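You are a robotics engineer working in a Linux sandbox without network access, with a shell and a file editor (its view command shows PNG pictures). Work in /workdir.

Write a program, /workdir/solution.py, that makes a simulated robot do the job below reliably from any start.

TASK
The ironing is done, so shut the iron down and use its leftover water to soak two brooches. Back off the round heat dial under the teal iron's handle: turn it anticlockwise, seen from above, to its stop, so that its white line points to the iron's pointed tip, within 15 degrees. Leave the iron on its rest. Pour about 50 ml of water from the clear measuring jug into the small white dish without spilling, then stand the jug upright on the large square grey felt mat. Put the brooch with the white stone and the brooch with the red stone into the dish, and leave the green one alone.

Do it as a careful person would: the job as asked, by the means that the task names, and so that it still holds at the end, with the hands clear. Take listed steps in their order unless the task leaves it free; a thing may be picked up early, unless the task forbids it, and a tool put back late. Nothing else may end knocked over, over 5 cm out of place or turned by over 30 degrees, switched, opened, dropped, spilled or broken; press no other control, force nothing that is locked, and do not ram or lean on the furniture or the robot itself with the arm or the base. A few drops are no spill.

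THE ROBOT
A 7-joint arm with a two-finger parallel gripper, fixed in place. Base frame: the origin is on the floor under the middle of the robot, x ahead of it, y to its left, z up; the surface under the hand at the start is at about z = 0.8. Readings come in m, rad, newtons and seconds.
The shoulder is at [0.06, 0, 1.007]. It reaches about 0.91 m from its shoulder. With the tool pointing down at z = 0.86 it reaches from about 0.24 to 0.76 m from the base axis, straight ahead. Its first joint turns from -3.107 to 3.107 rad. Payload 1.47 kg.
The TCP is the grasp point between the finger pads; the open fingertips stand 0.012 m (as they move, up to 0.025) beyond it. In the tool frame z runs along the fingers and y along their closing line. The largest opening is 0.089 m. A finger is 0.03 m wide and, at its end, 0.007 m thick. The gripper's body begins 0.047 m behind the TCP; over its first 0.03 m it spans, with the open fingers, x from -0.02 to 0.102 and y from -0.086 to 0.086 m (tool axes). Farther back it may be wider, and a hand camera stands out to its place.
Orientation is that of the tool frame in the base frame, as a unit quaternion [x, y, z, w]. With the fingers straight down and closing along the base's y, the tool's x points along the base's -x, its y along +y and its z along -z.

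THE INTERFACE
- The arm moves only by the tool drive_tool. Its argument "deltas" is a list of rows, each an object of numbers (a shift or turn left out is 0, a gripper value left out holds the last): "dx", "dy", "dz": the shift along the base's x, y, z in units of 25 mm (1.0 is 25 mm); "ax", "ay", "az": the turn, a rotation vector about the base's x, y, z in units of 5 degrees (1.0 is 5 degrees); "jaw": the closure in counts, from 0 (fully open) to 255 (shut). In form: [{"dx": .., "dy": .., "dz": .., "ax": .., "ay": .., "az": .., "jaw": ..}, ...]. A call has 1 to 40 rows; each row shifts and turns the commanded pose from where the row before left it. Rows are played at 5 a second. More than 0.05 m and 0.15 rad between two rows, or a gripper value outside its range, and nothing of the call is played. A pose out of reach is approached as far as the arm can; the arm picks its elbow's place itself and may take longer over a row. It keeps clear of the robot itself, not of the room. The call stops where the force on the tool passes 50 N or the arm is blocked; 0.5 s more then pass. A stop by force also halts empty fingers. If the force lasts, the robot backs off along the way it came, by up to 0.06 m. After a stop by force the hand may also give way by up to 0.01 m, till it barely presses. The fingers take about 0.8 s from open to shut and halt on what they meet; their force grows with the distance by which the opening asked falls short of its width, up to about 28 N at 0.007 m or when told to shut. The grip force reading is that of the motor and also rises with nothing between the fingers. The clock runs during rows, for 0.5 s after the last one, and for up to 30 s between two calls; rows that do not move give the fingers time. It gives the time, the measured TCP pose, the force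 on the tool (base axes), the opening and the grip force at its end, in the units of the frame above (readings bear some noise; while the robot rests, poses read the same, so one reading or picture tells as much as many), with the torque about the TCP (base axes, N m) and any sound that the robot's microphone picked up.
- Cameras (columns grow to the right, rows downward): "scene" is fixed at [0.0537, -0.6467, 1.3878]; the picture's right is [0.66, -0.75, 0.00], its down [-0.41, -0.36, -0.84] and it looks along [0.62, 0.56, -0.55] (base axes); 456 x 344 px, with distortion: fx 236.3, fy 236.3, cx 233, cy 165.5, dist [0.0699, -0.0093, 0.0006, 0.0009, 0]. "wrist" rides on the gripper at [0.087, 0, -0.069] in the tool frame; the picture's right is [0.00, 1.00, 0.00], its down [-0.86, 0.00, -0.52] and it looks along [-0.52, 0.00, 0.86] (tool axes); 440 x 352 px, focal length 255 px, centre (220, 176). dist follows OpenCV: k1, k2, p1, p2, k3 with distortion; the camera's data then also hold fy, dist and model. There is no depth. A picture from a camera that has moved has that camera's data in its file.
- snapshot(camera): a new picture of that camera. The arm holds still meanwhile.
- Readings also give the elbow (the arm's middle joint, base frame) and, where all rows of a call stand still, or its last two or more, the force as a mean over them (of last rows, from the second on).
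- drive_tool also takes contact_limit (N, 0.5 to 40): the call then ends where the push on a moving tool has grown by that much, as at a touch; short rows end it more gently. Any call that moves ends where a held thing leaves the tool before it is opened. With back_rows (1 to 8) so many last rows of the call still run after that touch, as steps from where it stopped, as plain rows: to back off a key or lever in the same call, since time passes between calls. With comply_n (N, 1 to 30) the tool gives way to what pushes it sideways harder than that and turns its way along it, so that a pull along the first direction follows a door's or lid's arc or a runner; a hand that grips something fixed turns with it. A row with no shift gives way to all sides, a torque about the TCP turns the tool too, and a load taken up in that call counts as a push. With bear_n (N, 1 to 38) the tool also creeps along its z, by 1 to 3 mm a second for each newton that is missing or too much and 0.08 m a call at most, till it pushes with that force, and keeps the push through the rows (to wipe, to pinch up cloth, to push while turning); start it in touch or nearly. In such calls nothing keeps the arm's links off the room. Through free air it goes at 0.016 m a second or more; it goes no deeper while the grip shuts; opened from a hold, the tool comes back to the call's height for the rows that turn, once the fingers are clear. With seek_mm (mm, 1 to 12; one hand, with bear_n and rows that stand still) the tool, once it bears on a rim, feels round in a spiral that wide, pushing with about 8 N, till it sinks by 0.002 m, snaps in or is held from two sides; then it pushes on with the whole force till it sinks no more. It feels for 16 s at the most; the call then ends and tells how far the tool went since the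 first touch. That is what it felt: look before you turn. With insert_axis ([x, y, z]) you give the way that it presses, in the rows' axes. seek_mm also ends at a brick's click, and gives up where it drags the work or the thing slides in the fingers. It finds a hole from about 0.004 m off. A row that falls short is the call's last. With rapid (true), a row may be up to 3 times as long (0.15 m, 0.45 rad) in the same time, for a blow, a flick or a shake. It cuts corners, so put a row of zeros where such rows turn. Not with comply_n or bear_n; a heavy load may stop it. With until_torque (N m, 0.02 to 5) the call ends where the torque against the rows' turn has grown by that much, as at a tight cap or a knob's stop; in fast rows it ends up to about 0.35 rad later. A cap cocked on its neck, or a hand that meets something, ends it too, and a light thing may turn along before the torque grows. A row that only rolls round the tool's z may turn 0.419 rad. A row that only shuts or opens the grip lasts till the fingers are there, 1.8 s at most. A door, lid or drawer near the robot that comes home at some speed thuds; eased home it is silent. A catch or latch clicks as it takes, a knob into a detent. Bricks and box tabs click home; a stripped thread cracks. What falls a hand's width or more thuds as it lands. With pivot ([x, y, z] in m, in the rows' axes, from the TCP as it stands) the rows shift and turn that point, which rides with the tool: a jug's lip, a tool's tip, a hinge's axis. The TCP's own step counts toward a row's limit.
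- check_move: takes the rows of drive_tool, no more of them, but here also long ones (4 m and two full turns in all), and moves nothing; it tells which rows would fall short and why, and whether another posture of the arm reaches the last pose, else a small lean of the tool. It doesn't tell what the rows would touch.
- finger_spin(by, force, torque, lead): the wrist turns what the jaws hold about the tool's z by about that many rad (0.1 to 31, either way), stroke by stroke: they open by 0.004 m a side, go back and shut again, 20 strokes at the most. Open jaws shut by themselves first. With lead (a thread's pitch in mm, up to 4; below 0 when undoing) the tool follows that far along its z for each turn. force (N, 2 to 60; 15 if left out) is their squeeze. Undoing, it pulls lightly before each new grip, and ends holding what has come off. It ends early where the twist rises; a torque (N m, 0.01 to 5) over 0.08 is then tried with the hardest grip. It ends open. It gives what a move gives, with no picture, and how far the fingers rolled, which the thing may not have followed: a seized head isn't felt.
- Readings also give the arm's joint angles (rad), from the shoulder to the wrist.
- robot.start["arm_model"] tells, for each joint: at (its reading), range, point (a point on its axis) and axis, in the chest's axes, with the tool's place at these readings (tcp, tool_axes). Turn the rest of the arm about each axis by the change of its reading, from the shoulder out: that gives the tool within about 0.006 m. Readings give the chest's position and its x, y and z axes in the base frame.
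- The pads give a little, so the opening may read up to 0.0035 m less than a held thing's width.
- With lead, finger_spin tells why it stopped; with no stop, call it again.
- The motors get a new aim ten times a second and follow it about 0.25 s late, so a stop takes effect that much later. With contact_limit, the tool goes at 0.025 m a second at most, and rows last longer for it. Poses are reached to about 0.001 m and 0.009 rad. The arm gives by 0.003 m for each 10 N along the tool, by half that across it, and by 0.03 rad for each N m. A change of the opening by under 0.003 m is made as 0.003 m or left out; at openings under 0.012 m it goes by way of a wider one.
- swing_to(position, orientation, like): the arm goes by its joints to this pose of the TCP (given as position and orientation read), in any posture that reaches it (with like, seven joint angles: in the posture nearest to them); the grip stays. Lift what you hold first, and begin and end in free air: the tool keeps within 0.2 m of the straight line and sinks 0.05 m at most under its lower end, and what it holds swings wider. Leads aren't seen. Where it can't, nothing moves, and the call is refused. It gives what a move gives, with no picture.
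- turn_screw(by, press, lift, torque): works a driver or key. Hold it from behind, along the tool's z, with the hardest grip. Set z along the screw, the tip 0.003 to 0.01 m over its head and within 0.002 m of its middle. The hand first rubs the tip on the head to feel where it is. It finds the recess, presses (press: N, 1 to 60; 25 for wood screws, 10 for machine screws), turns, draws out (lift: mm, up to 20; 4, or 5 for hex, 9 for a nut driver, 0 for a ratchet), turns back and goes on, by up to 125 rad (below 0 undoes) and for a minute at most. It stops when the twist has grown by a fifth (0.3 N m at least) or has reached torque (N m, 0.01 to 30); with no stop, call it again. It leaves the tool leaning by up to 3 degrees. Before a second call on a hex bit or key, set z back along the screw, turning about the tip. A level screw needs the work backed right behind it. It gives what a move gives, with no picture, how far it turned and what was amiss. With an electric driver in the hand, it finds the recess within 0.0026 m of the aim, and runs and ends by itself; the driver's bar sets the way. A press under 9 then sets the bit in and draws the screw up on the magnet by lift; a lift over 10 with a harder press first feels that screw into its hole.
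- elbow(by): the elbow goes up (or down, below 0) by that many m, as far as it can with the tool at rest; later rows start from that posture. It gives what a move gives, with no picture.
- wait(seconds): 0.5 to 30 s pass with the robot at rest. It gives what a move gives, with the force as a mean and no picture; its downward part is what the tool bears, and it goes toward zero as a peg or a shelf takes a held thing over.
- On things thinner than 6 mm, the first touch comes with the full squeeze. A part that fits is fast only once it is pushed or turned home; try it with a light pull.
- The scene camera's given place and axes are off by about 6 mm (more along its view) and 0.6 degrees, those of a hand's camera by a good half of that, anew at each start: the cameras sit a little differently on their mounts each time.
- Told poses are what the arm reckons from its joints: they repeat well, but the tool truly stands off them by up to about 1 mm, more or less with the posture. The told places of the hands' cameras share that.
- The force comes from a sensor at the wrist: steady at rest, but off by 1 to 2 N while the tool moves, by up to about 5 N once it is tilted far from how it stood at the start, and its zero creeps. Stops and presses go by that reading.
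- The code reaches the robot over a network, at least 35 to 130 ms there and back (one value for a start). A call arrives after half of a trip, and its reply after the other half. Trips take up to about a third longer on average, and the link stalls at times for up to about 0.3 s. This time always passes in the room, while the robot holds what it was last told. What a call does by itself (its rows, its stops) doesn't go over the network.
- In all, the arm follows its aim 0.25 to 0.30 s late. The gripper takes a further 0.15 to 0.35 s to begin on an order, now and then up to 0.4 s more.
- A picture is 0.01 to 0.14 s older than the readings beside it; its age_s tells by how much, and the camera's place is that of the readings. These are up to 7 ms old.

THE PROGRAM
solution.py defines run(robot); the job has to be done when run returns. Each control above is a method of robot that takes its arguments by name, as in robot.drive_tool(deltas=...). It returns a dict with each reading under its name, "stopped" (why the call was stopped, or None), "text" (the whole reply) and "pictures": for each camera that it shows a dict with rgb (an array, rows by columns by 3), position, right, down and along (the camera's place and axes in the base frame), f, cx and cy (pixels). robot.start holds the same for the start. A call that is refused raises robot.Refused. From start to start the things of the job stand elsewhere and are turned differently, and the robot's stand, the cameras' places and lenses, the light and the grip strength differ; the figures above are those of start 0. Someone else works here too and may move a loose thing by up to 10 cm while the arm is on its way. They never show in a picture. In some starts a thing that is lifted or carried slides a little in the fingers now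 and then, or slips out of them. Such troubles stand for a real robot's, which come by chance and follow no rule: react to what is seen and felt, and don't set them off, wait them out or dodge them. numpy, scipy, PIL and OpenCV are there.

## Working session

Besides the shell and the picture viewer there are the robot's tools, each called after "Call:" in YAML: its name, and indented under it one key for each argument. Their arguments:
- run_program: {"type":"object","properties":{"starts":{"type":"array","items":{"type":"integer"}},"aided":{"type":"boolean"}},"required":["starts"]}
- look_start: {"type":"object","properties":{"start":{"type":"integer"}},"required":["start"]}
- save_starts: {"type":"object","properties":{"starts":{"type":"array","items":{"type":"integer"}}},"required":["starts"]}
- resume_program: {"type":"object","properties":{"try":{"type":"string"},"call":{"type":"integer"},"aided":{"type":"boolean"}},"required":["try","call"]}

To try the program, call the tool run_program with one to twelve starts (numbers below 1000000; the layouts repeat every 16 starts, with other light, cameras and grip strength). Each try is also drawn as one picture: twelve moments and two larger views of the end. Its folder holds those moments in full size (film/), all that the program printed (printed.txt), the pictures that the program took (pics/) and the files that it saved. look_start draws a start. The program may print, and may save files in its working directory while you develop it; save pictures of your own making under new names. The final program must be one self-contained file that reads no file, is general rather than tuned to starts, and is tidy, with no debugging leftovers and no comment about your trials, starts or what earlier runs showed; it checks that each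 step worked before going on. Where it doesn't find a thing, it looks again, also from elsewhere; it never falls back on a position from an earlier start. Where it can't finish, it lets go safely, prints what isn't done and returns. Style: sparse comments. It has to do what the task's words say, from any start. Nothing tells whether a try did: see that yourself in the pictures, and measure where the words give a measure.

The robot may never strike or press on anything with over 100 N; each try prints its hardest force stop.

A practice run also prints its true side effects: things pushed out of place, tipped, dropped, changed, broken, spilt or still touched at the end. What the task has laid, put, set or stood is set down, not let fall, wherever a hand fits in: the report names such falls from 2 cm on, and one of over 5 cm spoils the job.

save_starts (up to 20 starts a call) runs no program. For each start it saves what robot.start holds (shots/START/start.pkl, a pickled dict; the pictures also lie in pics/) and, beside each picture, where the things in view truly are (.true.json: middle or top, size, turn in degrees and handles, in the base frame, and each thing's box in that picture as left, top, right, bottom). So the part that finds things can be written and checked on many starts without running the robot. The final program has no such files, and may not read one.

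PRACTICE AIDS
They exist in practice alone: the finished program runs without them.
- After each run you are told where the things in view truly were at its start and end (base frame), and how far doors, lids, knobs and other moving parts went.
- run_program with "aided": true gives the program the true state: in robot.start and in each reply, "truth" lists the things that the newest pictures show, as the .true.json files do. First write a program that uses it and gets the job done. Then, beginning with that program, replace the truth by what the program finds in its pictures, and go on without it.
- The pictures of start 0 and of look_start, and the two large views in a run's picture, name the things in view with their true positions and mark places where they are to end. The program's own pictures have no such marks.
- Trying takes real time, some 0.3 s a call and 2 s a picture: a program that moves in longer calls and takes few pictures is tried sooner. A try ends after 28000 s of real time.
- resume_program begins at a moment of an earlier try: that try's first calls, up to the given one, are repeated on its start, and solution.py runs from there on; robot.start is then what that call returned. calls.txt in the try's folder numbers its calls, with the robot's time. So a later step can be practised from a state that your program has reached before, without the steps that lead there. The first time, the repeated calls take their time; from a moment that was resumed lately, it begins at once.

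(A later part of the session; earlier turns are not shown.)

```bash
cd /workdir; cat src/a_base.py src/b_arm.py
```

```text
"""Turn the iron's dial off, pour 50 ml into the dish, park the jug and soak two brooches."""
import itertools

import cv2
import numpy as np
from scipy import ndimage
from scipy.spatial.transform import Rotation

UP = np.array([0.0, 0.0, 1.0])
TABLE = 0.8
MAT_TOP = TABLE + 0.012
MAT_HALF = 0.265
SHOULDER = np.array([0.06, 0.0, 1.007])
CAMERA_AT = np.array([0.087, 0.0, -0.069])
CAMERA_AXES = np.array([[0.0, -0.856, -0.517], [1.0, 0.0, 0.0], [0.0, -0.517, 0.856]])
CAMERA_PITCH = 31.1
FULL_OPENING = 0.0888


class Unfinished(Exception):
    """A step of the job could not be done."""


class Slipped(Unfinished):
    """The held thing left the fingers."""


# ---------------------------------------------------------------- geometry

def turn(vector):
    return Rotation.from_rotvec(vector).as_matrix()


def turn_between(a, b):
    return Rotation.from_matrix(b @ np.swapaxes(a, -1, -2)).as_rotvec()


def rot_x(degrees):
    return turn([np.radians(degrees), 0, 0])


def rot_y(degrees):
    return turn([0, np.radians(degrees), 0])


def rot_z(degrees):
    return turn([0, 0, np.radians(degrees)])


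def heading(degrees):
    a = np.radians(degrees)
    return np.stack([np.cos(a), np.sin(a), 0 * a], -1)


def bearing(vector):
    return np.degrees(np.arctan2(vector[1], vector[0]))


def wrap(degrees):
    return (degrees + 180) % 360 - 180


def norm(v):
    return np.linalg.norm(v, axis=-1)


def at_height(point, z):
    return np.array([point[0], point[1], z])


def tool_axes(yaw, lean=0.0):
    """Fingers lean from straight down towards the heading yaw; the camera is on that side."""
    return rot_z(yaw) @ rot_y(-lean) @ np.diag([1.0, -1.0, -1.0])


def camera_pose(target, distance, yaw, pitch):
    """Tool pose at which the wrist camera looks at target, pitch degrees off the vertical."""
    axes = tool_axes(yaw, pitch + CAMERA_PITCH)
    return np.asarray(target) - axes @ (CAMERA_AT + distance * CAMERA_AXES[:, 2]), axes


def fingertip(opening):
    """How far the fingertips stand beyond the TCP."""
    return np.sqrt(0.055 ** 2 - (0.0355 - (FULL_OPENING - opening) / 2) ** 2) - 0.030


def line(start, end, step, angle=5.0, ease=True):
    """Poses from start (left out) to end."""
    shift, spin = end[0] - start[0], turn_between(start[1], end[1])
    count = max(1.0, norm(shift) / step, np.degrees(norm(spin)) / angle)
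    count = int(np.ceil(count * (1.5 if ease else 1.0) - 1e-6))
    t = np.arange(1, count + 1) / count
    if ease:
        t = t * t * (3 - 2 * t)
    return [(start[0] + u * shift, turn(u * spin) @ start[1]) for u in t]


def shifted(pose, shift):
    return pose[0] + shift, pose[1]


def backed(pose, distance):
    return shifted(pose, -distance * pose[1][:, 2])


def compose(a, b):
    return a[0] + a[1] @ b[0], a[1] @ b[1]


def inverse(pose):
    return -pose[1].T @ pose[0], pose[1].T


class Kinematics:
    """The arm's model; all methods work on stacks of postures."""

    def __init__(self, start):
        model, chest = start["arm_model"], np.array(start["chest position"])
        self.zero = np.array(model["at"])
        self.limits = np.array(model["range"]) + [0.15, -0.15]
        self.points = np.array(model["point"]) + chest
        self.axes = np.array(model["axis"]) / norm(np.array(model["axis"]))[:, None]
        self.tcp = np.array(model["tcp"]) + chest
        self.tool = Rotation.from_matrix(np.array(model["tool_axes"]).T).as_matrix()
        self.skew = np.cross(np.eye(3), self.axes[:, None])

    def forward(self, q):
        d = (q - self.zero)[..., None, None]
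        turns = np.eye(3) + np.sin(d) * self.skew + (1 - np.cos(d)) * (self.skew @ self.skew)
        frame, shift = np.tile(np.eye(3), (len(q), 1, 1)), np.zeros((len(q), 3))
        points, axes = np.empty((2, len(q), 7, 3))
        for i in range(7):
            points[:, i], axes[:, i] = frame @ self.points[i] + shift, frame @ self.axes[i]
            frame = frame @ turns[:, i]
            shift = points[:, i] - frame @ self.points[i]
        return frame @ self.tcp + shift, frame @ self.tool, points, axes

    def converge(self, q, position, axes, rounds, elbow_up=False):
        """Least-motion inverse kinematics, as the arm does it. Returns postures and misses."""
        for i in range(rounds + 1):
            tcp, tool, points, joint_axes = self.forward(q)
            miss = np.hstack([position - tcp, 0.3 * turn_between(tool, axes)])
            if i == rounds:
                return q, norm(miss)
            jac = np.concatenate([np.cross(joint_axes, tcp[:, None] - points), 0.3 * joint_axes], 2)
            solver = jac @ np.linalg.inv(np.swapaxes(jac, 1, 2) @ jac + 2e-5 * np.eye(6))
            wish = np.zeros_like(q)
            if elbow_up and i < rounds - 4:
                wish[:, 2] = -0.5 * q[:, 2]
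            step = wish + np.einsum("nij,nj->ni", solver, miss - np.einsum("nij,ni->nj", jac, wish))
            step *= np.minimum(1, 0.4 / (np.abs(step).max(1, keepdims=True) + 1e-9))
            q = np.clip(q + step, *self.limits.T)

    def postures(self, poses):
        """The best elbow-up posture for each pose, or NaN where there is none."""
        seeds = np.array([[0, 0.3, 0, 1.6, j5, 1.3, j7] for j5 in (0, -1.2, 1.2) for j7 in (0, -2, 2)])
        position = np.repeat([p for p, _ in poses], len(seeds), 0)
        axes = np.repeat([a for _, a in poses], len(seeds), 0)
        q = np.tile(seeds, (len(poses), 1))
        q[:, 0] = np.arctan2(position[:, 1], position[:, 0] - SHOULDER[0])
        q, miss = self.converge(q, position, axes, 30, elbow_up=True)
        cost = np.abs(q) @ [0, 0, 2, 0, 0.3, 0, 0.1] + 2.0 * (q[:, 5] < 0)
        cost[(miss > 5e-4) | (q[:, 3] < 0.65) | (np.abs(q[:, 2]) > 0.5)] = np.inf
        cost, q = cost.reshape(len(poses), -1), q.reshape(len(poses), -1, 7)
        best = q[np.arange(len(poses)), cost.argmin(1)]
        best[np.isinf(cost.min(1))] = np.nan
        return best

    def track(self, q, position, axes):
        """Postures along a stack of paths, as the arm would follow them, and which paths it can follow."""
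        trail, good = [], ~np.isnan(q[:, 0])
        q = np.nan_to_num(q, nan=0.5)
        for i in range(position.shape[1]):
            before, (q, miss) = q, self.converge(q, position[:, i], axes[:, i], 3)
            good &= (miss < 1e-3) & (np.abs(q - before).max(1) < 0.45) & (q[:, 3] > 0.6) & (q[:, 5] > 0.2)
            trail.append(q)
            if not good.any():
                break
        return np.stack(trail, 1), good


# ---------------------------------------------------------------- the room and the arm

def box(centre, half, yaw=0.0):
    axes = rot_z(yaw)

    def distance(points):
        over = np.abs((points - centre) @ axes) - half
        return norm(np.maximum(over, 0)) + np.minimum(over.max(-1), 0)
    return distance


def post(centre, radius, top):
    def distance(points):
        over = np.stack([norm(points[..., :2] - centre[:2]) - radius, points[..., 2] - top], -1)
        return norm(np.maximum(over, 0)) + np.minimum(over.max(-1), 0)
    return distance


def side_wall(y):
    return lambda points: y - points[..., 1]


def hand_balls(opening):
    """Balls (x, y, z, radius) that cover the hand, in the tool frame."""
    y, tip = opening / 2, fingertip(opening)
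    pairs = [(0.008, y + 0.002, tip - 0.007, 0.007), (-0.008, y + 0.002, tip - 0.007, 0.007),
             (0, y + 0.006, tip - 0.03, 0.016), (0, 0.03 + 0.7 * y, -0.055, 0.022), (0, 0.025, -0.095, 0.036)]
    single = [(0, 0, -0.14, 0.05), (0, 0, -0.19, 0.048), (0, 0, -0.25, 0.052), (-0.04, 0, -0.11, 0.025),
              (0.092, 0, -0.078, 0.024), (0.06, 0, -0.115, 0.016)]
    return np.array(pairs + [(x, -y, z, r) for x, y, z, r in pairs] + single)


class Arm:
    """Moves the robot, keeps track of the commanded pose and knows what is in the way."""

    def __init__(self, robot):
        self.robot, self.model = robot, Kinematics(robot.start)
        self.read(robot.start)
        self.aim = self.pose
        self.mount = np.zeros(6)
        self.room = {"table": lambda points: points[..., 2] - TABLE,
                     "column": post(SHOULDER, 0.085, SHOULDER[2] + 0.06)}

    def read(self, reply):
        self.reply = reply
        self.pose = np.array(reply["position"]), Rotation.from_quat(reply["orientation"]).as_matrix()
        self.joints = np.array(reply["joint angles"])
        self.opening = reply["grip_width"]
        return reply

    def clearance(self, q, opening=None, load=None, ignore=()):
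        """For each posture, the least gap between the room and the arm with its load (tool frame points)."""
        tcp, tool, joints, _ = self.model.forward(q)
        balls = hand_balls(self.opening if opening is None else opening)
        if load is not None:
            balls = np.vstack([balls, np.c_[load, np.zeros(len(load))]])
        share = np.linspace(0.25, 1, 5)[:, None]
        points = np.hstack([tcp[:, None] + balls[:, :3] @ np.swapaxes(tool, 1, 2),
                            joints[:, 3:4] * (1 - share) + joints[:, 5:6] * share])
        radii = np.r_[balls[:, 3], [0.06] * len(share)]
        return np.min([(distance(points) - radii).min(1)
                       for name, distance in self.room.items() if not name.startswith(ignore)], 0)

    def rehearse(self, paths, start=None, **body):
        """The least gap along each of some equally long paths (-1: out of reach), and the postures on them."""
        q = self.model.postures([path[0] for path in paths]) if start is None else np.tile(start, (len(paths), 1))
        trail, good = self.model.track(q, *(np.array([[pose[i] for pose in path] for path in paths]) for i in (0, 1)))
        return np.array([self.clearance(t, **body).min() if ok else -1 for t, ok in zip(trail, good)]), trail

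    def accepts(self, poses):
        """Whether the robot itself expects to reach all of the poses."""
        keep = np.unique(np.linspace(len(poses) - 1, 0, 40).round().astype(int))
        return "would fall short" not in self.robot.check_move(deltas=self.rows([poses[i] for i in keep]))["text"]

    def rows(self, poses, jaw=None):
        rows = []
        for a, b in zip([self.aim] + poses, poses):
            step = np.r_[(b[0] - a[0]) / 0.025, np.degrees(turn_between(a[1], b[1])) / 5]
            rows.append(dict(zip(("dx", "dy", "dz", "ax", "ay", "az"), step.tolist())))
            if jaw is not None:
                rows[-1]["jaw"] = jaw
        return rows

    def follow(self, poses, jaw=None, **options):
        """Drive through the poses. Returns why the arm stopped early, or None."""
        size = int(np.ceil(len(poses) / np.ceil(len(poses) / 40)))
        for i in range(0, len(poses), size):
            part = poses[i:i + size]
            reply = self.read(self.robot.drive_tool(deltas=self.rows(part, jaw), **options))
            if reply["stopped"]:
                self.aim = self.pose
                return reply["stopped"]
            self.aim = part[-1]
            if norm(self.pose[0] - self.aim[0]) > 0.015:
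                raise Unfinished("the arm could not follow its path")
        return None

    def move(self, pose, step=0.02, angle=5.0, jaw=None):
        stopped = self.follow(line(self.aim, pose, step, angle), jaw)
        if stopped:
            raise Unfinished(f"the arm was stopped: {stopped}")

    def feel(self, pose, step=0.001, limit=4.0):
        """Creep towards the pose. Returns whether something was touched on the way."""
        return self.follow(line(self.aim, pose, step, 2.0, ease=False), contact_limit=limit) is not None

    def grip(self, opening):
        jaw = int(round(255 * (1 - np.clip(opening / FULL_OPENING, 0, 1))))
        self.follow([self.aim] * 2, jaw)
        return self.opening

    def rest(self, seconds=1.0):
        """Stand still. Returns the weight on the tool."""
        return -self.read(self.robot.wait(seconds=seconds))["mean force"][2]

    def routes(self, goal):
        """Lists of postures to swing through, on clear ways to the goal posture."""
        ends = np.array([self.joints, goal])
        needed = min(0.025, self.clearance(ends).min() - 0.004)
        tcp, tool = self.model.forward(ends)[:2]
        raised = ends
        for share in (0.3, 0.6, 1.0):
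            inwards = (at_height([0.42, 0.05], 0) - tcp) * [0.2, 0.2, 0]
            raised = self.model.converge(raised, tcp + share * (inwards + 0.15 * UP), tool, 6)[0]
        first, last = (np.array([0.2, -0.3, 0, 1.9, 0, 1.4, q[6]]) for q in ends)
        for vias in ([], [raised[0]], [raised[1]], list(raised), [first], [last], [first, last],
                     [raised[0], first], [last, raised[1]], [raised[0], first, last, raised[1]]):
            stops = [ends[0]] + vias + [goal]
            path = np.vstack([np.linspace(a, b, 25) for a, b in zip(stops, stops[1:])])
            if self.clearance(path).min() >= needed:
                yield stops[1:]

    def swing(self, q):
        tcp, tool = (part[0] for part in self.model.forward(q[None])[:2])
        try:
            self.read(self.robot.swing_to(position=tcp.tolist(), like=q.tolist(),
                                          orientation=Rotation.from_matrix(tool).as_quat().tolist()))
        except self.robot.Refused:
            return False
        self.aim = self.pose if self.reply["stopped"] else (tcp, tool)
        if self.reply["stopped"]:
            raise Unfinished(f"the arm was stopped: {self.reply['stopped']}")
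        return True

    def travel(self, pose, posture=None):
        """Swing the empty hand to the pose. Returns False where there is no clear way."""
        goal = self.model.postures([pose])[0] if posture is None else posture
        if np.isnan(goal[0]) or self.clearance(goal[None])[0] < 0.005:
            return False
        for _ in range(3):
            route = next((r for r in self.routes(goal) if self.swing(r[0])), None)
            if route is None:
                return False
            if all(self.swing(q) for q in route[1:]):
                return True
        return False

    def look(self):
        return Picture(self.robot.snapshot(camera="wrist")["pictures"]["wrist"], self.mount, self.opening)

    def imagine(self, pose, opening):
        """A stand-in for the picture from a tool pose, to tell what would be in view."""
        data = dict(self.robot.start["pictures"]["wrist"], position=pose[0] + pose[1] @ CAMERA_AT)
        data.update(zip(("right", "down", "along"), (pose[1] @ CAMERA_AXES).T))
        return Picture(data, self.mount, opening)
```

```bash
cd /workdir; sed -n 320,452p src/e_job.py
```

```text
                break
        self.note_dish(last)
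        raise Unfinished("could not get to the dish")

    # ------------------------------------------------------------ taking and standing the jug

    def see_jug(self):
        """Find the standing jug from two sides. Returns the millilitres in it."""
        for _ in range(4):
            guess, pictures, finds = self.jug[0], [], []
            for picture in self.pictures(views_of(guess + 0.11 * UP, 0.26)[1:]):
                found = find_jug(picture, around(guess, 0.14), guess[2], 1.0 if guess[2] == TABLE else 0.5)
                if found is not None:
                    pictures.append(picture)
                    finds.append(found)
                    agreeing = [i for i, other in enumerate(finds) if norm(other[0] - found[0]) < 0.006]
                    if len(agreeing) > 1:
                        self.note_jug(*max((finds[i] for i in agreeing), key=lambda f: f[2])[:2])
                        return jug_water([pictures[i] for i in agreeing], self.jug)
                    if norm(found[0] - guess) > 0.03 and found[2] > 1.0:
                        break
            self.note_jug(*(finds[-1] if finds else self.look_for(find_jug, SURVEY[2:] + SURVEY[:2], "jug"))[:2])
        raise Unfinished("could not find the jug")

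    def jug_stands(self, picture, hold):
        """Whether its scale or its rim shows the jug where it is thought to stand."""
        pose, fit = fit_marks(picture, scale_marks(), self.jug, hold[0], STANDING, 1.5)
        if fit > 0.65 and alike(pose, self.jug):
            return True
        found = find_jug(picture, around(self.jug[0], 0.03), self.jug[0][2], 0.55)
        return found is not None and alike((found[0], rot_z(found[1])), self.jug)

    def sight_places(self, hold):
        """Places below the held jug, in its frame, at which a dish is in full view; nearest to the lip first."""
        view = self.arm.imagine(hold, WALL_GRIP)
        view.hide(JUG_WALL)
        view.hide(JUG_HANDLE)
        span = np.arange(-0.24, 0.25, 0.02)
        places = np.array(list(itertools.product(span, span, (-0.018, -0.04, -0.07, -0.11))))
        places = places[view.seen(circles(places, np.full(len(places), DISH_RADIUS + 0.006), 24)[:, :, 0]).all(1)]
        return places[np.argsort(norm((places - [LIP[0], 0, 0]) * [1, 1, 1.5]))]

    def pour_places(self, hold):
        """Poses of the upright jug, best first, that show the dish and from which it can be poured into."""
        arm, spouts = self.arm, np.arange(0.0, 360.0, 10.0)
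        body = dict(opening=WALL_GRIP, load=in_tool(JUG_POINTS, hold), ignore=("jug", "dish"))
        tilts = np.linspace(0, tilt_that_keeps(self.water - WANTED_ML) + 3, 12)
        gaps, trails = arm.rehearse([[compose(pouring(self.dish, s, t), hold) for t in tilts] for s in spouts], **body)
        good = gaps > 0.008
        ease = ndimage.gaussian_filter1d(good * np.minimum(gaps, 0.02), 2.5, mode="wrap")
        ease *= np.interp(self.dish[0] - LIP[0] * heading(spouts)[:, 0], [0.2, 0.27], [0.7, 1])
        order = [i for i in np.argsort(-ease) if good[i]]
        sights = self.sight_places(hold)
        for places, i in itertools.product((sights[sights[:, 2] > -0.02][:40:2], sights[:60:3]), order):
            foot, axes = pouring(self.dish, spouts[i], 0)
            looks = self.dish - places @ axes.T
            looks = looks[looks[:, 0] > 0.24]
            paths = [[compose((point, axes), hold) for point in np.linspace(foot, look, 7)] for look in looks]
            if paths and (clear := arm.rehearse(paths, trails[i, 0], **body)[0] > 0.012).any():
                yield looks[clear.argmax()], axes

    def pinches(self):
        """Holds on the jug that are in reach and let it be poured, each with the posture to start from."""
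        options = [(sign * angle, lean, -sign * facing) for angle in (150, 140, 130, 120, 105, 90, 75)
                   for sign in (1, -1) for lean in (0, 10, -10, 20, -20, 30, -30, 40, -40) for facing in (1, -1)]
        options.sort(key=lambda o: abs(abs(o[0]) - 140) / 30 + abs(o[1]) / 20 + 0.9 * (o[0] * o[2] > 0)
                     + 0.2 * (o[0] < 0))
        holds = [pinch(*option) for option in options]
        grasps = [compose(self.jug, hold) for hold in holds]
        paths = [[backed(g, 0.08), backed(g, 0.04), g, shifted(g, 0.03 * UP), shifted(g, 0.055 * UP)] for g in grasps]
        gaps, trails = self.arm.rehearse(paths, opening=0.03, ignore=("jug body",))
        for i in np.flatnonzero(gaps > 0.005):
            if next(self.pour_places(holds[i]), None) is not None:
                yield holds[i], trails[i, 0]

    def take_jug(self):
        arm, doubts = self.arm, 0
        for _ in range(8):
            level = self.see_jug()
            self.water = self.water if self.tipped else level
            arm.grip(0.03)
            choices = itertools.islice(self.pinches(), doubts // 2 * 3, None)
            hold = next((h for h, q in choices if arm.travel(backed(compose(self.jug, h), 0.08), q)), None)
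            if hold is None:
                raise Unfinished("the jug is out of reach")
            if not self.jug_stands(arm.look(), hold):
                doubts += 1
                continue
            grasp = compose(self.jug, hold)
            arm.move(backed(grasp, 0.06))
            if arm.feel(grasp, 0.005, 4) or not self.jug_stands(picture := arm.look(), hold):
                doubts += 1
            elif self.lift_jug(picture):
                return
            arm.move(backed(grasp, 0.08), 0.012)
        raise Unfinished("could not get hold of the jug")

    def lift_jug(self, picture):
        """Pinch the wall between the fingers and lift. Returns whether the jug came along."""
        arm, empty = self.arm, self.arm.rest()
        self.marks, self.load = learn_marks(picture, self.jug), JUG_POINTS
        self.hold = compose(inverse(self.jug), arm.pose)
        if 0.0015 < arm.grip(0) < 0.014:
            arm.follow(line(arm.aim, shifted(arm.aim, 0.025 * UP), 0.004))
            grams = (arm.rest() - empty) / 0.00981
            self.track_jug(JUST_TAKEN)
            if arm.opening > 0.0015 and grams > JUG_GRAMS and self.held_pose()[0][2] > self.jug[0][2] + 0.012:
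                del self.room["jug body"], self.room["jug handle"]
                if self.tipped:
                    self.trim -= 0.3
                else:
                    self.water = np.median([self.water, jug_water([picture], self.jug), grams - JUG_GRAMS])
                return True
            arm.feel(shifted(arm.aim, -0.025 * UP), 0.002, 2)
        self.hold = None
        arm.grip(0.03)
        return False

    def track_jug(self, play=HELD):
        """Look how the jug now sits in the fingers."""
        picture = self.arm.look()
        pose, fit = fit_marks(picture, self.marks, self.held_pose(True), self.hold[0], play, 0.9)
        if fit > 0.35:
            self.hold = compose(inverse(pose), self.arm.pose)
        return picture

    def look_past_jug(self):
        picture, (foot, axes) = self.track_jug(), self.held_pose()
        picture.hide(foot + JUG_WALL @ axes.T)
        picture.hide(foot + JUG_HANDLE @ axes.T)
        return picture

    def overlap(self):
```

```bash
cd /workdir; cat src/c_picture.py src/d_things.py
```

```text
# ---------------------------------------------------------------- pictures

CHANNELS = {"grey": (1 / 3, 1 / 3, 1 / 3), "teal": (-1, 0.5, 0.5), "gold": (0.5, 0.5, -1)}


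def sample(image, uv):
    """Bilinear samples of an image at pixel places of any shape; zero outside it."""
    flat = np.clip(uv, -9, 9999).astype(np.float32).reshape(-1, 2)
    padded = np.pad(flat, ((0, 1024 - len(flat) % 1024), (0, 0))).reshape(-1, 1024, 2)
    values = cv2.remap(image, padded, None, cv2.INTER_LINEAR)
    return values.reshape(-1, *image.shape[2:])[:len(flat)].reshape(uv.shape[:-1] + image.shape[2:])


def smooth(image, sigma):
    return cv2.GaussianBlur(image, (0, 0), sigma)


def disc(radius, inner=0.0):
    """Averaging kernel over a disc or ring, radii in pixels."""
    span = np.arange(-int(radius) - 1, int(radius) + 2)
    r = np.hypot(span, span[:, None])
    kernel = np.clip(radius + 0.5 - r, 0, 1) * (np.clip(r + 0.5 - inner, 0, 1) if inner else 1)
    return (kernel / kernel.sum()).astype(np.float32)


def strokes(points):
    """The short segments between consecutive points of a line."""
    return np.stack([points[..., :-1, :], points[..., 1:, :]], -2)


def circles(centres, radii, count=72):
    return strokes(centres[..., None, :] + np.asarray(radii)[..., None, None]
                   * heading(np.linspace(0, 360, count + 1)))


def climb(score, x, spread, rounds=14, count=120):
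    """Cross-entropy search for the parameters with the best score; score takes a stack of them."""
    random, x, cover = np.random.default_rng(1), np.array(x, float), np.diag(np.square(spread))
    for _ in range(rounds):
        trials = x + random.normal(size=(count, len(x))) @ np.linalg.cholesky(cover).T
        trials[0] = x
        elite = trials[np.argsort(-score(trials))[:count // 8]]
        cover = 0.3 * cover + 0.7 * (elite - x).T @ (elite - x) / len(elite)
        x = elite.mean(0)
    return x, float(score(x[None])[0])


class Picture:
    """A wrist picture. mount corrects the camera's told place: a shift and a turn in its own axes."""

    def __init__(self, data, mount, opening=FULL_OPENING):
        self.data, self.layers = data, {}
        self.rgb = np.asarray(data["rgb"], np.float32)
        self.f, self.centre = data["f"], np.array([data["cx"], data["cy"]]) - 0.5
        told = np.stack([data["right"], data["down"], data["along"]], 1)
        self.position = np.asarray(data["position"]) + told @ mount[:3]
        self.axes = told @ turn(mount[3:])
        self.tool = told @ CAMERA_AXES.T
        self.tcp = np.asarray(data["position"]) - self.tool @ CAMERA_AT
        self.free = np.zeros(self.rgb.shape[:2], np.float32)
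        self.free[3:-3, 3:-3] = 1
        tip = fingertip(opening)
        for side in (-1, 1):
            self.hide(self.tcp + np.array([(x, side * (opening / 2 + y), tip + z) for x in (-0.017, 0.018) for y, z in
                                           ((-0.002, 0.002), (0.01, 0.002), (-0.003, -0.07), (0.036, -0.06))]) @ self.tool.T)

    def hide(self, points):
        cv2.fillConvexPoly(self.free, cv2.convexHull(self.project(points).astype(np.int32)), 0)

    def project(self, points):
        local = (points - self.position) @ self.axes
        return self.centre + self.f * local[..., :2] / np.maximum(local[..., 2:], 0.005)

    def ground(self, uv, z):
        rays = np.concatenate([(uv - self.centre) / self.f, np.ones_like(uv[..., :1])], -1) @ self.axes.T
        return self.position + rays * (z - self.position[2]) / np.minimum(rays[..., 2:], -0.05)

    def seen(self, points):
        return sample(self.free, self.project(points)) > 0.5

    def colours(self, points):
        return sample(self.rgb, self.project(points))

    def plan(self, centre, half, pixel):
        """The level plane round centre as seen from above: its points, colours and what is in view."""
        span = np.arange(-half, half + pixel / 2, pixel)
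        points = centre + np.stack(np.broadcast_arrays(span[:, None], span, 0.0), -1)
        uv = self.project(points)
        return points, sample(self.rgb, uv), sample(self.free, uv) > 0.5

    def layer(self, channel, kind, blur):
        """First or second derivatives of a channel, in units of their usual size."""
        if (channel, kind, blur) not in self.layers:
            image = self.rgb @ np.float32(CHANNELS[channel])
            light = self.rgb.mean(2) + 10
            if channel == "grey":
                light = smooth(light, 6)
            else:
                image, light = image / light, 1
            down, right = np.gradient(smooth(image, blur))
            parts = [right, down] if kind == "step" else [*np.gradient(right)[::-1], np.gradient(down)[0]]
            parts = np.dstack([part / light for part in parts])
            self.layers[channel, kind, blur] = parts / (np.median(norm(parts)) + 1e-6) * self.free[..., None]
        return self.layers[channel, kind, blur]

    def redness(self, blur):
        """How much redder each pixel is than its surroundings."""
        red = self.rgb @ np.float32([1, -0.6, -0.4]) / (smooth(self.rgb.mean(2), 2) + 15)
        red = smooth(red, blur) - smooth(red, 2.5 * blur + 1)
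        return np.arcsinh(red / (4 * np.median(np.abs(red)) + 1e-9)) * self.free

    def contrast(self, segments, blur, kind="step", channel="grey"):
        """How much the channel rises to each segment's left (step), or peaks on it (ridge)."""
        uv = self.project(segments)
        along = uv[..., 1, :] - uv[..., 0, :]
        along /= norm(along)[..., None] + 1e-9
        x, y = along[..., 1], -along[..., 0]
        d = sample(self.layer(channel, kind, blur), (uv[..., 0, :] + uv[..., 1, :]) / 2)
        if kind == "step":
            return np.arcsinh((d[..., 0] * x + d[..., 1] * y) / 3)
        return np.arcsinh(-(d[..., 0] * x * x + 2 * d[..., 1] * x * y + d[..., 2] * y * y) / 3)

    def search(self, outline, z, stride, region, count=4, **how):
        """The places at height z, within the region, where an outline fits best."""
        rows, columns = self.free.shape
        places = self.ground(np.mgrid[:columns:stride, :rows:stride].T.astype(float), z)
        inside = region(places)
        scores = np.full(inside.shape, -9.0)
        parts = np.array_split(places[inside], 1 + inside.sum() // 3000)
        scores[inside] = np.concatenate([self.contrast(p[:, None, None] + outline, **how).mean(1) for p in parts])
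        peaks = inside & (scores == ndimage.maximum_filter(scores, 7))
        return places[peaks][np.argsort(-scores[peaks])[:count]]

    def settle(self, outline, place, **how):
        """Slide an outline to where it fits best near the place. Returns that place and the fit."""
        def score(xy):
            return self.contrast(np.c_[xy, 0 * xy[:, 0] + place[2]][:, None, None] + outline, **how).mean(1)
        xy, fit = climb(score, place[:2], [1.5 * norm(place - self.position) / self.f] * 2, 8, 48)
        return at_height(xy, place[2]), fit


def calibrate(pictures):
    """The camera's mount, from where the outlines of the open fingers lie in its pictures."""
    inner, outer, x, tip = 0.0455, 0.0534, 0.015, 0.012
    sides = [((x, outer, tip - 0.011), (x, outer, tip)), ((x, outer, tip), (x, inner + 0.002, tip)),
             ((x - 0.003, inner, tip - 0.0004), (0.003 - x, inner, tip - 0.0004)),
             ((-x, inner, tip - 0.003), (-x, inner, tip - 0.034))]
    edge = np.vstack([strokes(np.linspace(a, b, 17)) for a, b in sides])
    outline = np.vstack([edge[:, ::-1], edge * [1, -1, 1]])
    nominal = dict(pictures[0].data, position=CAMERA_AT, **dict(zip(("right", "down", "along"), CAMERA_AXES.T)))
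    views = [Picture(dict(nominal, rgb=p.rgb), np.zeros(6)) for p in pictures]
    for view in views:
        view.free[:] = 1
    spread = np.array([0.003] * 3 + [0.004] * 3)

    def score(mounts, blur):
        local = (outline - CAMERA_AT) @ CAMERA_AXES - mounts[:, None, None, :3]
        moved = local @ turn(mounts[:, 3:])[:, None] @ CAMERA_AXES.T + CAMERA_AT
        fit = np.mean([view.contrast(moved, blur).mean(-1) for view in views], 0)
        return fit - 0.004 * np.square(mounts / spread).sum(1)

    mount = climb(lambda m: score(m, 3.0), np.zeros(6), spread, 10, 240)[0]
    return climb(lambda m: score(m, 1.0), mount, spread / 3, 20)


# ---------------------------------------------------------------- finding the things

DISH_RADIUS, DISH_TOP = 0.055, TABLE + 0.024
DISH_FLAT, DISH_FLOOR, DISH_SLOPE = 0.0297, TABLE + 0.0064, 0.77
BROOCH_RADIUS = 0.016
DIAL_RADIUS, DIAL_TOP, IRON_DECK = 0.02, TABLE + 0.089, TABLE + 0.081
ORIGIN = np.zeros(3)


def on_table(places):
    return (places[..., 0] > 0.2) & (norm(places - at_height(SHOULDER, TABLE)) < 0.9)


def around(centre, radius):
    return lambda places: on_table(places) & (norm((places - centre)[..., :2]) < radius)


def ring_colours(picture, centre, radii):
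    points = circles(centre, np.asarray(radii), 36)[..., 0, :].reshape(-1, 3)
    return picture.colours(points)[picture.seen(points)]


def find_dish(picture, region=on_table):
    """The middle of the dish's rim and how well it fits, or None."""
    found = []
    for place in picture.search(circles(ORIGIN, DISH_RADIUS, 32), DISH_TOP, 3, region, blur=2.0):
        place, fit = picture.settle(circles(ORIGIN, DISH_RADIUS), place, blur=1.2)
        inside, outside = ring_colours(picture, place, [0.05, 0.052]), ring_colours(picture, place, [0.06, 0.064])
        if fit > 1.2 and len(inside) > 36 and len(outside) > 18:
            colour = np.median(inside, 0)
            if colour.mean() > 1.1 * np.median(outside) and np.ptp(colour) < 0.3 * colour.max():
                found.append((place, fit))
    return max(found, key=lambda f: f[1], default=None)


def stone_colour(picture, place, against):
    """The colour of a brooch's stone, judged against something grey or white; or None."""
    stone = ring_colours(picture, place + 0.005 * UP, [0.002, 0.004, 0.005])
    if len(stone) < 90 or len(against) < 10:
        return None
    tint = np.log((np.median(stone, 0) + 8) / (np.median(against, 0) + 8))
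    if tint[0] - tint[1] > 0.3 and tint[2] > tint[1] - 0.15:
        return "red"
    if tint[1] - tint[0] > 0.25:
        return "green"
    return "white" if tint.min() > -0.25 and np.ptp(tint) < 0.25 else None


def gilt_discs(picture, on_mat):
    """Brooches as they show from afar against the grey mat."""
    outline = circles(ORIGIN, BROOCH_RADIUS, 40)
    for place in picture.search(outline[::2], MAT_TOP + 0.003, 2, on_mat, 8, blur=1.8, channel="gold"):
        place, fit = picture.settle(outline, place, blur=1.2, channel="gold")
        sectors = picture.contrast(place + outline, 1.2, channel="gold").reshape(8, -1).mean(1)
        felt = ring_colours(picture, place, [0.022, 0.026])
        if fit > 1.25 and np.sort(sectors)[1] > 0.3 * fit and len(felt) > 30:
            grey = np.median(felt, 0) + 8
            if np.ptp(grey) < 0.3 * grey.max():
                yield stone_colour(picture, place, 1.35 * felt), at_height(place, MAT_TOP), fit


def pearl_rings(picture, ground):
    """Brooches as they show from near by, on any ground and under water: by their ten pearls."""
    points, rgb, seen = picture.plan(picture.ground(picture.centre, ground + 0.005), 0.2, 0.0008)
    span = 0.0008 * np.arange(-20, 21)
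    offsets = span[:, None] + 1j * span
    ring = np.exp(-np.square((np.abs(offsets) - 0.012) / 0.001))
    ring /= ring.sum()
    wave, blue = ring * np.exp(10j * np.angle(offsets)), np.log(rgb[..., 2] + 15.0)
    cosine, sine, mean, square, in_view = (cv2.filter2D(image, -1, kernel) for image, kernel in (
        (blue, wave.real.copy()), (blue, wave.imag.copy()), (blue, ring), (blue ** 2, ring), (1.0 * seen, ring)))
    fit = np.hypot(cosine, sine) / np.sqrt(square - mean ** 2 + 0.0025) * (in_view > 0.8) * on_table(points)
    for peak in zip(*np.nonzero((fit > 0.38) & (fit == ndimage.maximum_filter(fit, 21)))):
        place, pearls = at_height(points[peak], ground), ring_colours(picture, points[peak], [0.0115, 0.0125])
        yield stone_colour(picture, place, pearls[np.argsort(-pearls[:, 2])[:15]]), place, 3 + fit[peak]


def find_brooches(picture, on_mat, ground=MAT_TOP):
    """The brooches in view, best first, as (stone's colour or None, place on the ground, fit)."""
    found = sorted([*pearl_rings(picture, ground), *gilt_discs(picture, on_mat)], key=lambda f: (f[0] is None, -f[2]))
    return [f for i, f in enumerate(found) if all(norm(f[1] - better[1]) > 0.02 for better in found[:i])]


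def teal_mask(picture):
    rgb = smooth(picture.rgb, 1.0) + 8
    rgb /= np.median(rgb / rgb.mean(2, keepdims=True), (0, 1))
    red, green, blue = np.log(rgb).transpose(2, 0, 1)
    return (np.minimum(green, blue) - red > 0.14) & (np.abs(green - blue) < 0.2) & (picture.free > 0)


def find_iron(picture):
    """The place of the iron's tip, the heading from its heel to its tip and how central it is, or None."""
    teal = cv2.morphologyEx(teal_mask(picture).astype(np.uint8), cv2.MORPH_OPEN, np.ones((2, 2)))
    labels, count = ndimage.label(cv2.morphologyEx(teal, cv2.MORPH_CLOSE, np.ones((21, 21))))
    if not count:
        return None
    body = (labels == 1 + np.bincount(labels.ravel())[1:].argmax()) & (teal > 0)
    hull = cv2.convexHull(np.argwhere(body)[:, ::-1].astype(np.int32))
    uv = np.argwhere(cv2.fillConvexPoly(np.zeros_like(teal), hull, 1))[:, ::-1].astype(float)
    points = picture.ground(uv, TABLE + 0.035)
    middle = points.mean(0)
    axis = np.linalg.svd(points - middle, full_matrices=False)[2][0]
    along = (points - middle) @ axis
    if np.mean(along ** 3) < 0:
        axis, along = -axis, -along
    if not 0.25 < np.ptp(along) < 0.35:
        return None
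    tip = picture.ground(uv[along > along.max() - 0.006].mean(0), TABLE + 0.018)
    return tip, bearing(axis), picture.f / (picture.f + norm(uv.mean(0) - picture.centre))


def find_dial(picture, near):
    """The middle of the dial's top and the heading of its white line (None if unseen), or None."""
    outline = circles(ORIGIN, DIAL_RADIUS, 48)
    facing = outline.mean(1) @ (picture.position - near) > 0
    outline = np.where(facing[:, None, None], outline + (IRON_DECK - DIAL_TOP) * UP, outline * 0.97)
    places = picture.search(outline, DIAL_TOP, 3, around(near, 0.13), blur=2.0, channel="teal")
    fits = [picture.settle(outline, place, blur=1.2, channel="teal") for place in places]
    place, fit = max(fits, key=lambda f: f[1], default=(None, 0))
    if fit < 1.3:
        return None
    headings = np.arange(0.0, 360.0)
    red = picture.colours(place + 0.002 * UP + np.linspace(0.009, 0.016, 8)[:, None, None] * heading(headings))[..., 0]
    line_like = ndimage.gaussian_filter1d(np.percentile(red, 30, axis=0), 2, mode="wrap")
    clear = line_like.max() > 1.5 * np.median(line_like) + 8
    return place, headings[line_like.argmax()] if clear else None


def find_mat(picture):
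    """The middle of the mat's top, its heading and the fit, or None."""
    side = strokes(np.linspace([MAT_HALF, -MAT_HALF, 0], [MAT_HALF, MAT_HALF, 0], 41))
    square = np.vstack([side @ rot_z(a).T for a in (0, 90, 180, 270)])

    def score(x, blur):
        return picture.contrast(placed(square, x, MAT_TOP), blur).mean(1)

    grey = smooth(picture.rgb.mean(2), 1.5)
    rough = smooth(np.hypot(*np.gradient(grey)) / (grey + 10), 2.5)
    plain = (rough < np.percentile(rough, 45)) & (grey > np.median(grey)) & (picture.free > 0)
    labels, count = ndimage.label(plain)
    if not count:
        return None
    uv = np.argwhere(labels == 1 + np.bincount(labels.ravel())[1:].argmax()).mean(0)[::-1]
    guess = np.r_[picture.ground(uv, MAT_TOP)[:2], 0]
    fits = []
    for yaw in (-30, 0, 30):
        x = climb(lambda x: score(x, 5.0), guess + [0, 0, yaw], [0.08, 0.08, 10], 10, 500)[0]
        fits.append(climb(lambda x: score(x, 1.5), x, [0.006, 0.006, 1], 8))
    x, fit = max(fits, key=lambda f: f[1])
    return (at_height(x, MAT_TOP), x[2], fit) if fit > 0.85 else None


JUG_HEIGHT, JUG_FLOOR, JUG_RADIUS, JUG_GRAMS = 0.146, 0.006, 0.0589, 180
LIP, SPILL_RADIUS = np.array([0.0707, 0.0, JUG_HEIGHT]), 0.066


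def rim_radius(degrees):
    return JUG_RADIUS + (LIP[0] - JUG_RADIUS) * np.exp(-np.square(wrap(degrees) / 16.8))


def jug_outline():
    """The rim and the top of the handle in the jug's frame: x to the spout, z up from its foot."""
    angles = np.r_[-40:40:2.0, 40:321:4.0]
    rim = strokes(rim_radius(angles)[:, None] * heading(angles) + JUG_HEIGHT * UP)
    bars = [strokes(np.linspace([-0.062, y, 0.138], [-0.086, y, 0.138], 7)) for y in (-0.008, 0.008)]
    return np.vstack([rim] + bars)


def placed(outline, x, z):
    """Copies of an outline for a stack of (x, y, heading)."""
    turns = turn(np.radians(x[:, 2:3]) * UP)
    return outline @ np.swapaxes(turns, 1, 2)[:, None] + np.c_[x[:, :2], 0 * x[:, 0] + z][:, None, None]


def find_jug(picture, region=on_table, z=TABLE, least=1.0):
    """The middle of the standing jug's foot, the heading of its spout and the fit, or None."""
    outline, fits = jug_outline(), []

    def score(x):
        return picture.contrast(placed(outline, x, z), 1.0, "ridge").mean(1)

    for place in picture.search(circles(ORIGIN, JUG_RADIUS, 48), z + JUG_HEIGHT, 1, region, blur=1.2, kind="ridge"):
        place = picture.settle(circles(ORIGIN, JUG_RADIUS), place, blur=1.0, kind="ridge")[0]
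        turns = np.array([[*place[:2], a] for a in range(0, 360, 2)])
        fits.append(climb(score, turns[score(turns).argmax()], [0.001, 0.001, 2], 8, 64))
    x, fit = max(fits, key=lambda f: f[1], default=(None, 0))
    return (at_height(x, z), x[2], fit) if fit > least else None


def inner_radius(height):
    return 0.0485 + 0.068 * (height - JUG_FLOOR)


def on_wall(angles, heights):
    angles, heights = (grid.ravel() for grid in np.meshgrid(angles, heights))
    return (inner_radius(heights) + 0.003)[:, None] * heading(angles) + heights[:, None] * UP


def scale_marks():
    """The jug's red ticks and figures from 375 ml up, as points in its frame with weights."""
    parts = []
    for count, z in enumerate((0.0548, 0.0694, 0.0835, 0.097, 0.1102, 0.1229), 3):
        parts.append(on_wall(np.arange(69.5, 80 if count % 2 else 88), [z]))
        if count % 2 == 0:
            parts.append(on_wall(np.arange(89.5, 113 if count == 8 else 103, 1.5), [z - 0.0013, z + 0.0013]))
    return np.vstack(parts), np.ones(sum(map(len, parts)))


def learn_marks(picture, jug):
    """The pattern that the scale makes in this picture, as points in the jug's frame with weights."""
    points = on_wall(np.arange(63, 119, 0.25), np.arange(0.015, 0.132, 0.00025))
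    uv = picture.project(jug[0] + points @ jug[1].T)
    single = np.unique(np.round(uv) @ [1, 4096], return_index=True)[1]
    weights = sample(picture.redness(0.9), uv[single])
    strong = np.argsort(-np.maximum(weights, -0.8 * weights))[:1200]
    return points[single[strong]], weights[strong]


# How far the jug may be off its expected pose: roll, sag and twist at the pinch and spin about
# its axis in degrees; shift outwards and upwards in millimetres.
STANDING = np.array([0.03, 0.03, 3.0, 3.0, 3.0, 0.5])
JUST_TAKEN = np.array([3.0, 1.0, 2.0, 3.0, 1.5, 5.0])
HELD = np.array([1.5, 0.25, 0.25, 1.5, 0.25, 4.0])


def fit_marks(picture, marks, jug, pinched, play, blur):
    """The pose near the expected one at which the jug's marks fit the picture best, and the fit."""
    (points, weights), frame = marks, rot_z(bearing(pinched))
    layers = {b: picture.redness(b) for b in (2.0, blur)}

    def changes(x):
        tilts = turn(np.radians(x[:, :3]) @ frame.T)
        shifts = 1e-3 * (x[:, 4:5] * frame[:, 0] + x[:, 5:6] * UP)
        return pinched - tilts @ pinched + shifts, tilts @ turn(np.radians(x[:, 3:4]) * UP)

    def pixels(x, chosen):
        shifts, turns = changes(x)
        return picture.project(jug[0] + (points[chosen] @ np.swapaxes(turns, 1, 2) + shifts[:, None]) @ jug[1].T)

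    def score(x, chosen, b):
        fit = sample(layers[b], pixels(x, chosen)) @ weights[chosen] / np.abs(weights[chosen]).sum()
        return fit - 0.003 * np.square(x / play).sum(1)

    few = np.flatnonzero(weights > 0)[:600:1 + len(weights) // 500]
    trials = np.vstack([np.zeros(6), np.random.default_rng(1).standard_t(3, (4000, 6)) * play])
    x = max((climb(lambda x: score(x, few, 2.0), trial, np.minimum(play, 1.5), 8, 100)
             for trial in trials[np.argsort(-score(trials, few, 2.0))[:4]]), key=lambda f: f[1])[0]
    in_view = sample(smooth(picture.free, 2), pixels(x[None], slice(None))[0]) > 0.97
    if in_view.mean() < 0.3:
        return jug, 0.0
    x, fit = max((climb(lambda x: score(x, in_view, blur), start, np.minimum(play, 0.7), 24, 80)
                  for start in (x, np.zeros(6))), key=lambda f: f[1])
    before, after = pixels(np.array([0 * x, x]), in_view)
    if norm(after - before).mean() < 1.0:
        x = x / 2  # a change of under a pixel is partly grain
    return compose(jug, tuple(part[0] for part in changes(x[None]))), fit


def jug_water(pictures, jug):
    """Millilitres in the upright jug, from the height of the water's tinted edge."""
    levels = np.arange(0.015, 0.12, 0.0002)
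    rings = circles(jug[0] + levels[:, None] * jug[1][:, 2], inner_radius(levels) + 0.0005, 120)
    level = levels[sum(p.contrast(rings, 1.2, channel="teal").mean(1) for p in pictures).argmax()]
    a, b = inner_radius(JUG_FLOOR), inner_radius(level)
    return 1e6 * np.pi * (level - JUG_FLOOR) * (a * a + a * b + b * b) / 3


def tilt_that_keeps(volume):
    """The tilt at which the jug holds just so many millilitres."""
    tilts, z = np.arange(89.0, 5.0, -0.5), np.arange(JUG_FLOOR, JUG_HEIGHT, 0.001) + 0.0005
    r = inner_radius(z)
    dry = np.clip((SPILL_RADIUS - (JUG_HEIGHT - z) / np.tan(np.radians(tilts))[:, None]) / r, -1, 1)
    held = 1e3 * np.sum(r * r * (np.arccos(dry) - dry * np.sqrt(1 - dry * dry)), 1)
    return float(np.interp(volume, held, tilts))


def dish_depth(radius):
    return DISH_SLOPE * np.maximum(radius - DISH_FLAT, 0)


def dish_water(picture, dish):
    """Millilitres in the dish, from the size of the water's tinted disc."""
    radii = np.arange(0.02, 0.0525, 0.0001)
    rings = circles(at_height(dish, DISH_FLOOR) + dish_depth(radii)[:, None] * UP, radii, 120)
    seen = picture.seen(rings[:, :, 0])
    fit = picture.contrast(rings, 1.0, channel="teal").sum(1) / np.maximum(seen.sum(1), 30)
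    r = radii[fit.argmax()]
    if fit.max() < 0.9:
        return 0.0
    return 1e6 * np.pi * dish_depth(r) * (r * r + r * DISH_FLAT + DISH_FLAT ** 2) / 3


def find_bottle(picture):
    """The foot of the blue spray bottle and its size in pixels, or None."""
    red, green, blue = np.log(smooth(picture.rgb, 1.0) + 8).transpose(2, 0, 1)
    labels, count = ndimage.label((blue - np.maximum(red, green) > 0.35) & (picture.free > 0))
    sizes = np.bincount(labels.ravel())[1:]
    if not count or sizes.max() < 60:
        return None
    points = picture.ground(np.argwhere(labels == 1 + sizes.argmax())[:, ::-1].astype(float), TABLE)
    outwards = (points - picture.position) * [1, 1, 0]
    nearest = norm(outwards).argmin()
    return points[nearest] + 0.025 * outwards[nearest] / norm(outwards[nearest]), sizes.max()
```

```bash
cd /workdir; cat dev/wrap.py; cat dev/sm.py; cat dev/dishes.py; ls dev runs | head -150
```

```text
# ---- development logging
import time as _time, pickle as _pickle, traceback as _tb
np.set_printoptions(precision=4, suppress=True, linewidth=200)
_log = open("log.txt", "w")
_state = dict(depth=0, t=0.0, n=0, truth=None, looks=[], job=None)


def _short(v):
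    if isinstance(v, Picture):
        return f"<pic {v.data.get('n')}>"
    if isinstance(v, np.ndarray):
        if v.shape == (3, 3):
            return f"R(x>{bearing(v[:, 0]):.0f},z{np.round(v[:, 2], 2)})"
        return str(v) if v.size < 10 else f"arr{v.shape}"
    if isinstance(v, (list, tuple)):
        if len(v) > 6:
            return f"[{len(v)}: ..{_short(v[-1])}]"
        return "(" + ", ".join(_short(x) for x in v) + ")"
    if isinstance(v, (float, np.floating)):
        return f"{v:.4g}"
    if callable(v):
        return "fn"
    return str(v)[:200]


def _say(*a):
    print(f"{_state['n']:3d} {_state['t']:5.0f} " + " " * _state["depth"] + " ".join(x if isinstance(x, str) else _short(x) for x in a), file=_log, flush=True)


def _trace(owner, name, enter=False, args=True):
    f = owner[name] if isinstance(owner, dict) else getattr(owner, name)

    def g(*a, **k):
        shown = a if isinstance(owner, dict) else a[1:]
        if enter:
            _say(">", name, *shown)
        _state["depth"] += enter
        t = _time.process_time()
        try:
            r = f(*a, **k)
        finally:
            _state["depth"] -= enter
        _say("<" if enter else "-", name, *(shown if args and not enter else ()), "=", r, f"[{_time.process_time() - t:.1f}s]")
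        return r
    if isinstance(owner, dict):
        owner[name] = g
    else:
        setattr(owner, name, g)


class _Spy:
    def __init__(self, robot):
        self._r, self.start, self.Refused = robot, robot.start, robot.Refused
        self.aided = "truth" in robot.start

    def __getattr__(self, name):
        def call(**k):
            _state["n"] += 1
            try:
                r = getattr(self._r, name)(**k)
            except self.Refused as e:
                _state.setdefault("replies", []).append((name, k, None))
                _say("REFUSED", name, str(e)[:200])
                raise
            _state["t"] = r.get("time", _state["t"])
            _state.setdefault("replies", []).append((name, k, r))
            if name == "snapshot":
                for c, d in r["pictures"].items():
                    d["n"] = _state["n"]
                job = _state["job"]
                _state["looks"].append(dict(n=_state["n"], pics=r["pictures"], truth=r.get("truth"), mount=job.arm.mount, opening=job.arm.opening,
                                            pose=job.arm.pose, aim=job.arm.aim, hold=job.hold, dish=job.dish, jug=job.jug))
                if r.get("truth"):
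                    items = [f"{t['name'].split()[-1]} {np.array(t.get('centre', t.get('top')))}" + "".join(f" {x}={t[x]}" for x in ('yaw', 'tilt', 'now') if x in t)
                             for t in r["truth"] if t["name"] in ("measuring jug", "trinket dish", "hijab brooch", "iron heat dial")]
                    new = [i for i in items if i not in _state.setdefault("told", set())]
                    _state["told"].update(new)
                    if new:
                        _say("  TRUTH:", "; ".join(new))
            elif name == "check_move":
                if "would fall short" in r["text"]:
                    _say("  check:", r["text"][:300].replace("\n", " "))
            elif name != "swing_to" or r["stopped"]:
                _say(f"  {name}", len(k.get("deltas", ())), np.array(r["position"]), "F", np.round(r.get("mean force", r["wrist_force"]), 2), "T", np.round(r["torque"], 3),
                     f"w={r['grip_width']} {r['grip_force']}", str(r["stopped"] or "")[:70], str(r.get("heard") or ""))
            return r
        return call


for _n in "find_dish find_brooches find_iron find_dial find_mat find_jug jug_water dish_water calibrate".split():
    _trace(globals(), _n)
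for _n in [n for n in vars(Job) if n in """survey see_dial turn_dial wind_dial see_jug take_jug lift_jug face_dish pour park_jug stand_jug take_brooch lay_in_dish soak retire
        reach_over tip lower_jug let_go seek_brooch dish_shows fill_dish""".split()]:
    _trace(Job, _n, True)
for _n in "way_to jug_stands read_poured".split():
    _trace(Job, _n)
_fit_marks, _read = fit_marks, Job.read_poured


def _read2(self, *a):
    r = _read(self, *a)
    _say("water", self.water, "trim", self.trim, "overlap", self.overlap())
    _state.setdefault("poured", []).append(round(float(r)))
    return r


Job.read_poured = _read2


def fit_marks(picture, marks, jug, pinched, play, blur):
    pose, fit = _fit_marks(picture, marks, jug, pinched, play, blur)
    d = compose(inverse(jug), pose)
    _say("- marks", picture, f"fit {fit:.2f} tilt {tilt_of(pose):.2f} at pinch {np.round((d[0] + d[1] @ pinched - pinched) * 1e3, 1)} turn",
         np.round(np.degrees(turn_between(np.eye(3), d[1])), 2), f"pinch {bearing(pinched):.0f} z {pinched[2]:.4f}")
    return pose, fit


_trace(Arm, "travel")
_init, _run = Job.__init__, run


def _new_init(self, robot):
    _init(self, robot)
    _state["job"] = self


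Job.__init__ = _new_init


def run(robot):
    try:
        _run(_Spy(robot))
    except Exception:
        _say(_tb.format_exc())
        print(_tb.format_exc()[-600:])
    finally:
        _pickle.dump(_state["looks"], open("looks.pkl", "wb"))
        _pickle.dump((robot.start, _state.get("replies")), open("replies.pkl", "wb"))
        print("calls", _state["n"], "time", _state["t"], "poured", _state.get("poured"))
import re,sys,glob
for r in sys.argv[1:]:
  for d in sorted(glob.glob('runs/'+r+'*')):
    out=[]; maxF=0
    for l in open(d+'/log.txt'):
        m=re.match(r'\s*(\d+)\s+(\d+)\s+([<>-]) (\w+)(.*)',l)
        f=re.search(r' F \[(.*?)\]',l)
        if f: maxF=max(maxF,sum(float(x)**2 for x in f.group(1).split())**.5)
        if 'REFUSED' in l: out.append('REF')
        if 'check:' in l: out.append('chk')
        if not m: continue
        n,t,k,name,rest=m.groups(); res=rest.split('= ')[-1].split(' [')[0] if '= ' in rest else ''
        if k=='<' and name in('wind_dial','lift_jug','take_brooch','dish_shows','seek_brooch','stand_jug','fill_dish'): out.append(f"{name.split('_')[0]}{'+' if res=='True' else '-'}")
        if k=='-' and name=='jug_stands': out.append('js'+'+-'[res!='True'])
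        if k=='-' and name=='way_to' and res=='None': out.append('noway')
        if k=='-' and name=='travel' and res=='False': out.append('notrav')
        if k=='>' and name in('see_jug','see_dial','tip','face_dish','let_go'): out.append(name)
        if k=='>' and name in('turn_dial','pour','park_jug','soak','retire'): out.append(f'|{n}')
    print(d[5:],f'F{maxF:.0f}',' '.join(out))
# plan views round the dish after each pour and at the end
exec(open('dev/k4.py').read().split("if __name__")[0])
import re
ims=[];lab=[]
for a in sys.argv[1:]:
  for d in sorted(glob.glob('runs/'+a+'*')):
    r=d[5:]; t=open(d+'/log.txt').read(); L={l['n']:l for l in loadrun(r)}
    ns=[int(x) for x in re.findall(r'read_poured <pic (\d+)>',t)]
    end=[n for n,l in L.items() if ns and n>ns[-1] and l['hold'] is None and norm((l['pose'][0]-l['dish'])[:2])<0.04][:1]
    for n in (end or ns[-1:]):
        l=L[n]; sp=yaw_of(compose(L[ns[-1]]['pose'],inverse(L[ns[-1]]['hold'])))
        span=np.arange(-.11,.11,.0009); pts=np.stack(np.broadcast_arrays(span[None,:],-span[:,None],0.),-1)@rot_z(sp).T+at_height(l['dish'],.815)
        im=P(l).colours(pts); im=np.clip(im*min(2,150/np.percentile(im,90)),0,255)
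        ims.append(im.astype(np.uint8)); lab.append(f"{r[9:]}:{n}")
montage(ims,'out/a.png',6,1,lab)
dev:
base.py
c1.py
chk_survey.py
data.py
dishes.py
dry.py
e1.py
e2.py
e3.py
e4.py
e5.py
e6.py
e7.py
fake.py
holds.py
k1.py
k2.py
k3.py
k4.py
k5.py
k6.py
kin0.py
lib0.py
lib1.py
lk.py
m1.py
m2.py
m3.py
mo.py
mont.py
mv.py
p1.py
pearl.py
pearl0.py
pearl2.py
pearl3.py
pearl4.py
plan.py
rp.py
rp1.py
rp2.py
sim.py
sm.py
src_015
t1.py
t2.py
t3.py
t4.py
t5.py
t6.py
trk.py
v1.py
v10.py
v11.py
v12.py
v2.py
v3.py
v4.py
v5.py
v6.py
v7.py
v8.py
v9.py
vis.py
w1.py
wrap.py

runs:
002_start0
003_start0
004_start0
005_start0
006_start0
007_start0
008_start1
008_start7
009_start0
009_start1
009_start2
009_start3
009_start4
009_start5
009_start6
009_start7
010_start10
010_start11
010_start12
010_start13
010_start14
010_start15
010_start8
010_start9
011_start0
012_start0
013_start0
014_start0
015_start1
015_start11
015_start3
015_start4
015_start8
015_start9
016_start11
016_start16
016_start18
016_start21
016_start22
016_start23
016_start26
016_start28
016_start29
016_start30
016_start31
016_start9
017_start22
017_start27
017_start32
017_start33
017_start35
017_start36
017_start38
017_start39
017_start40
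017_start41
017_start45
017_start46
```

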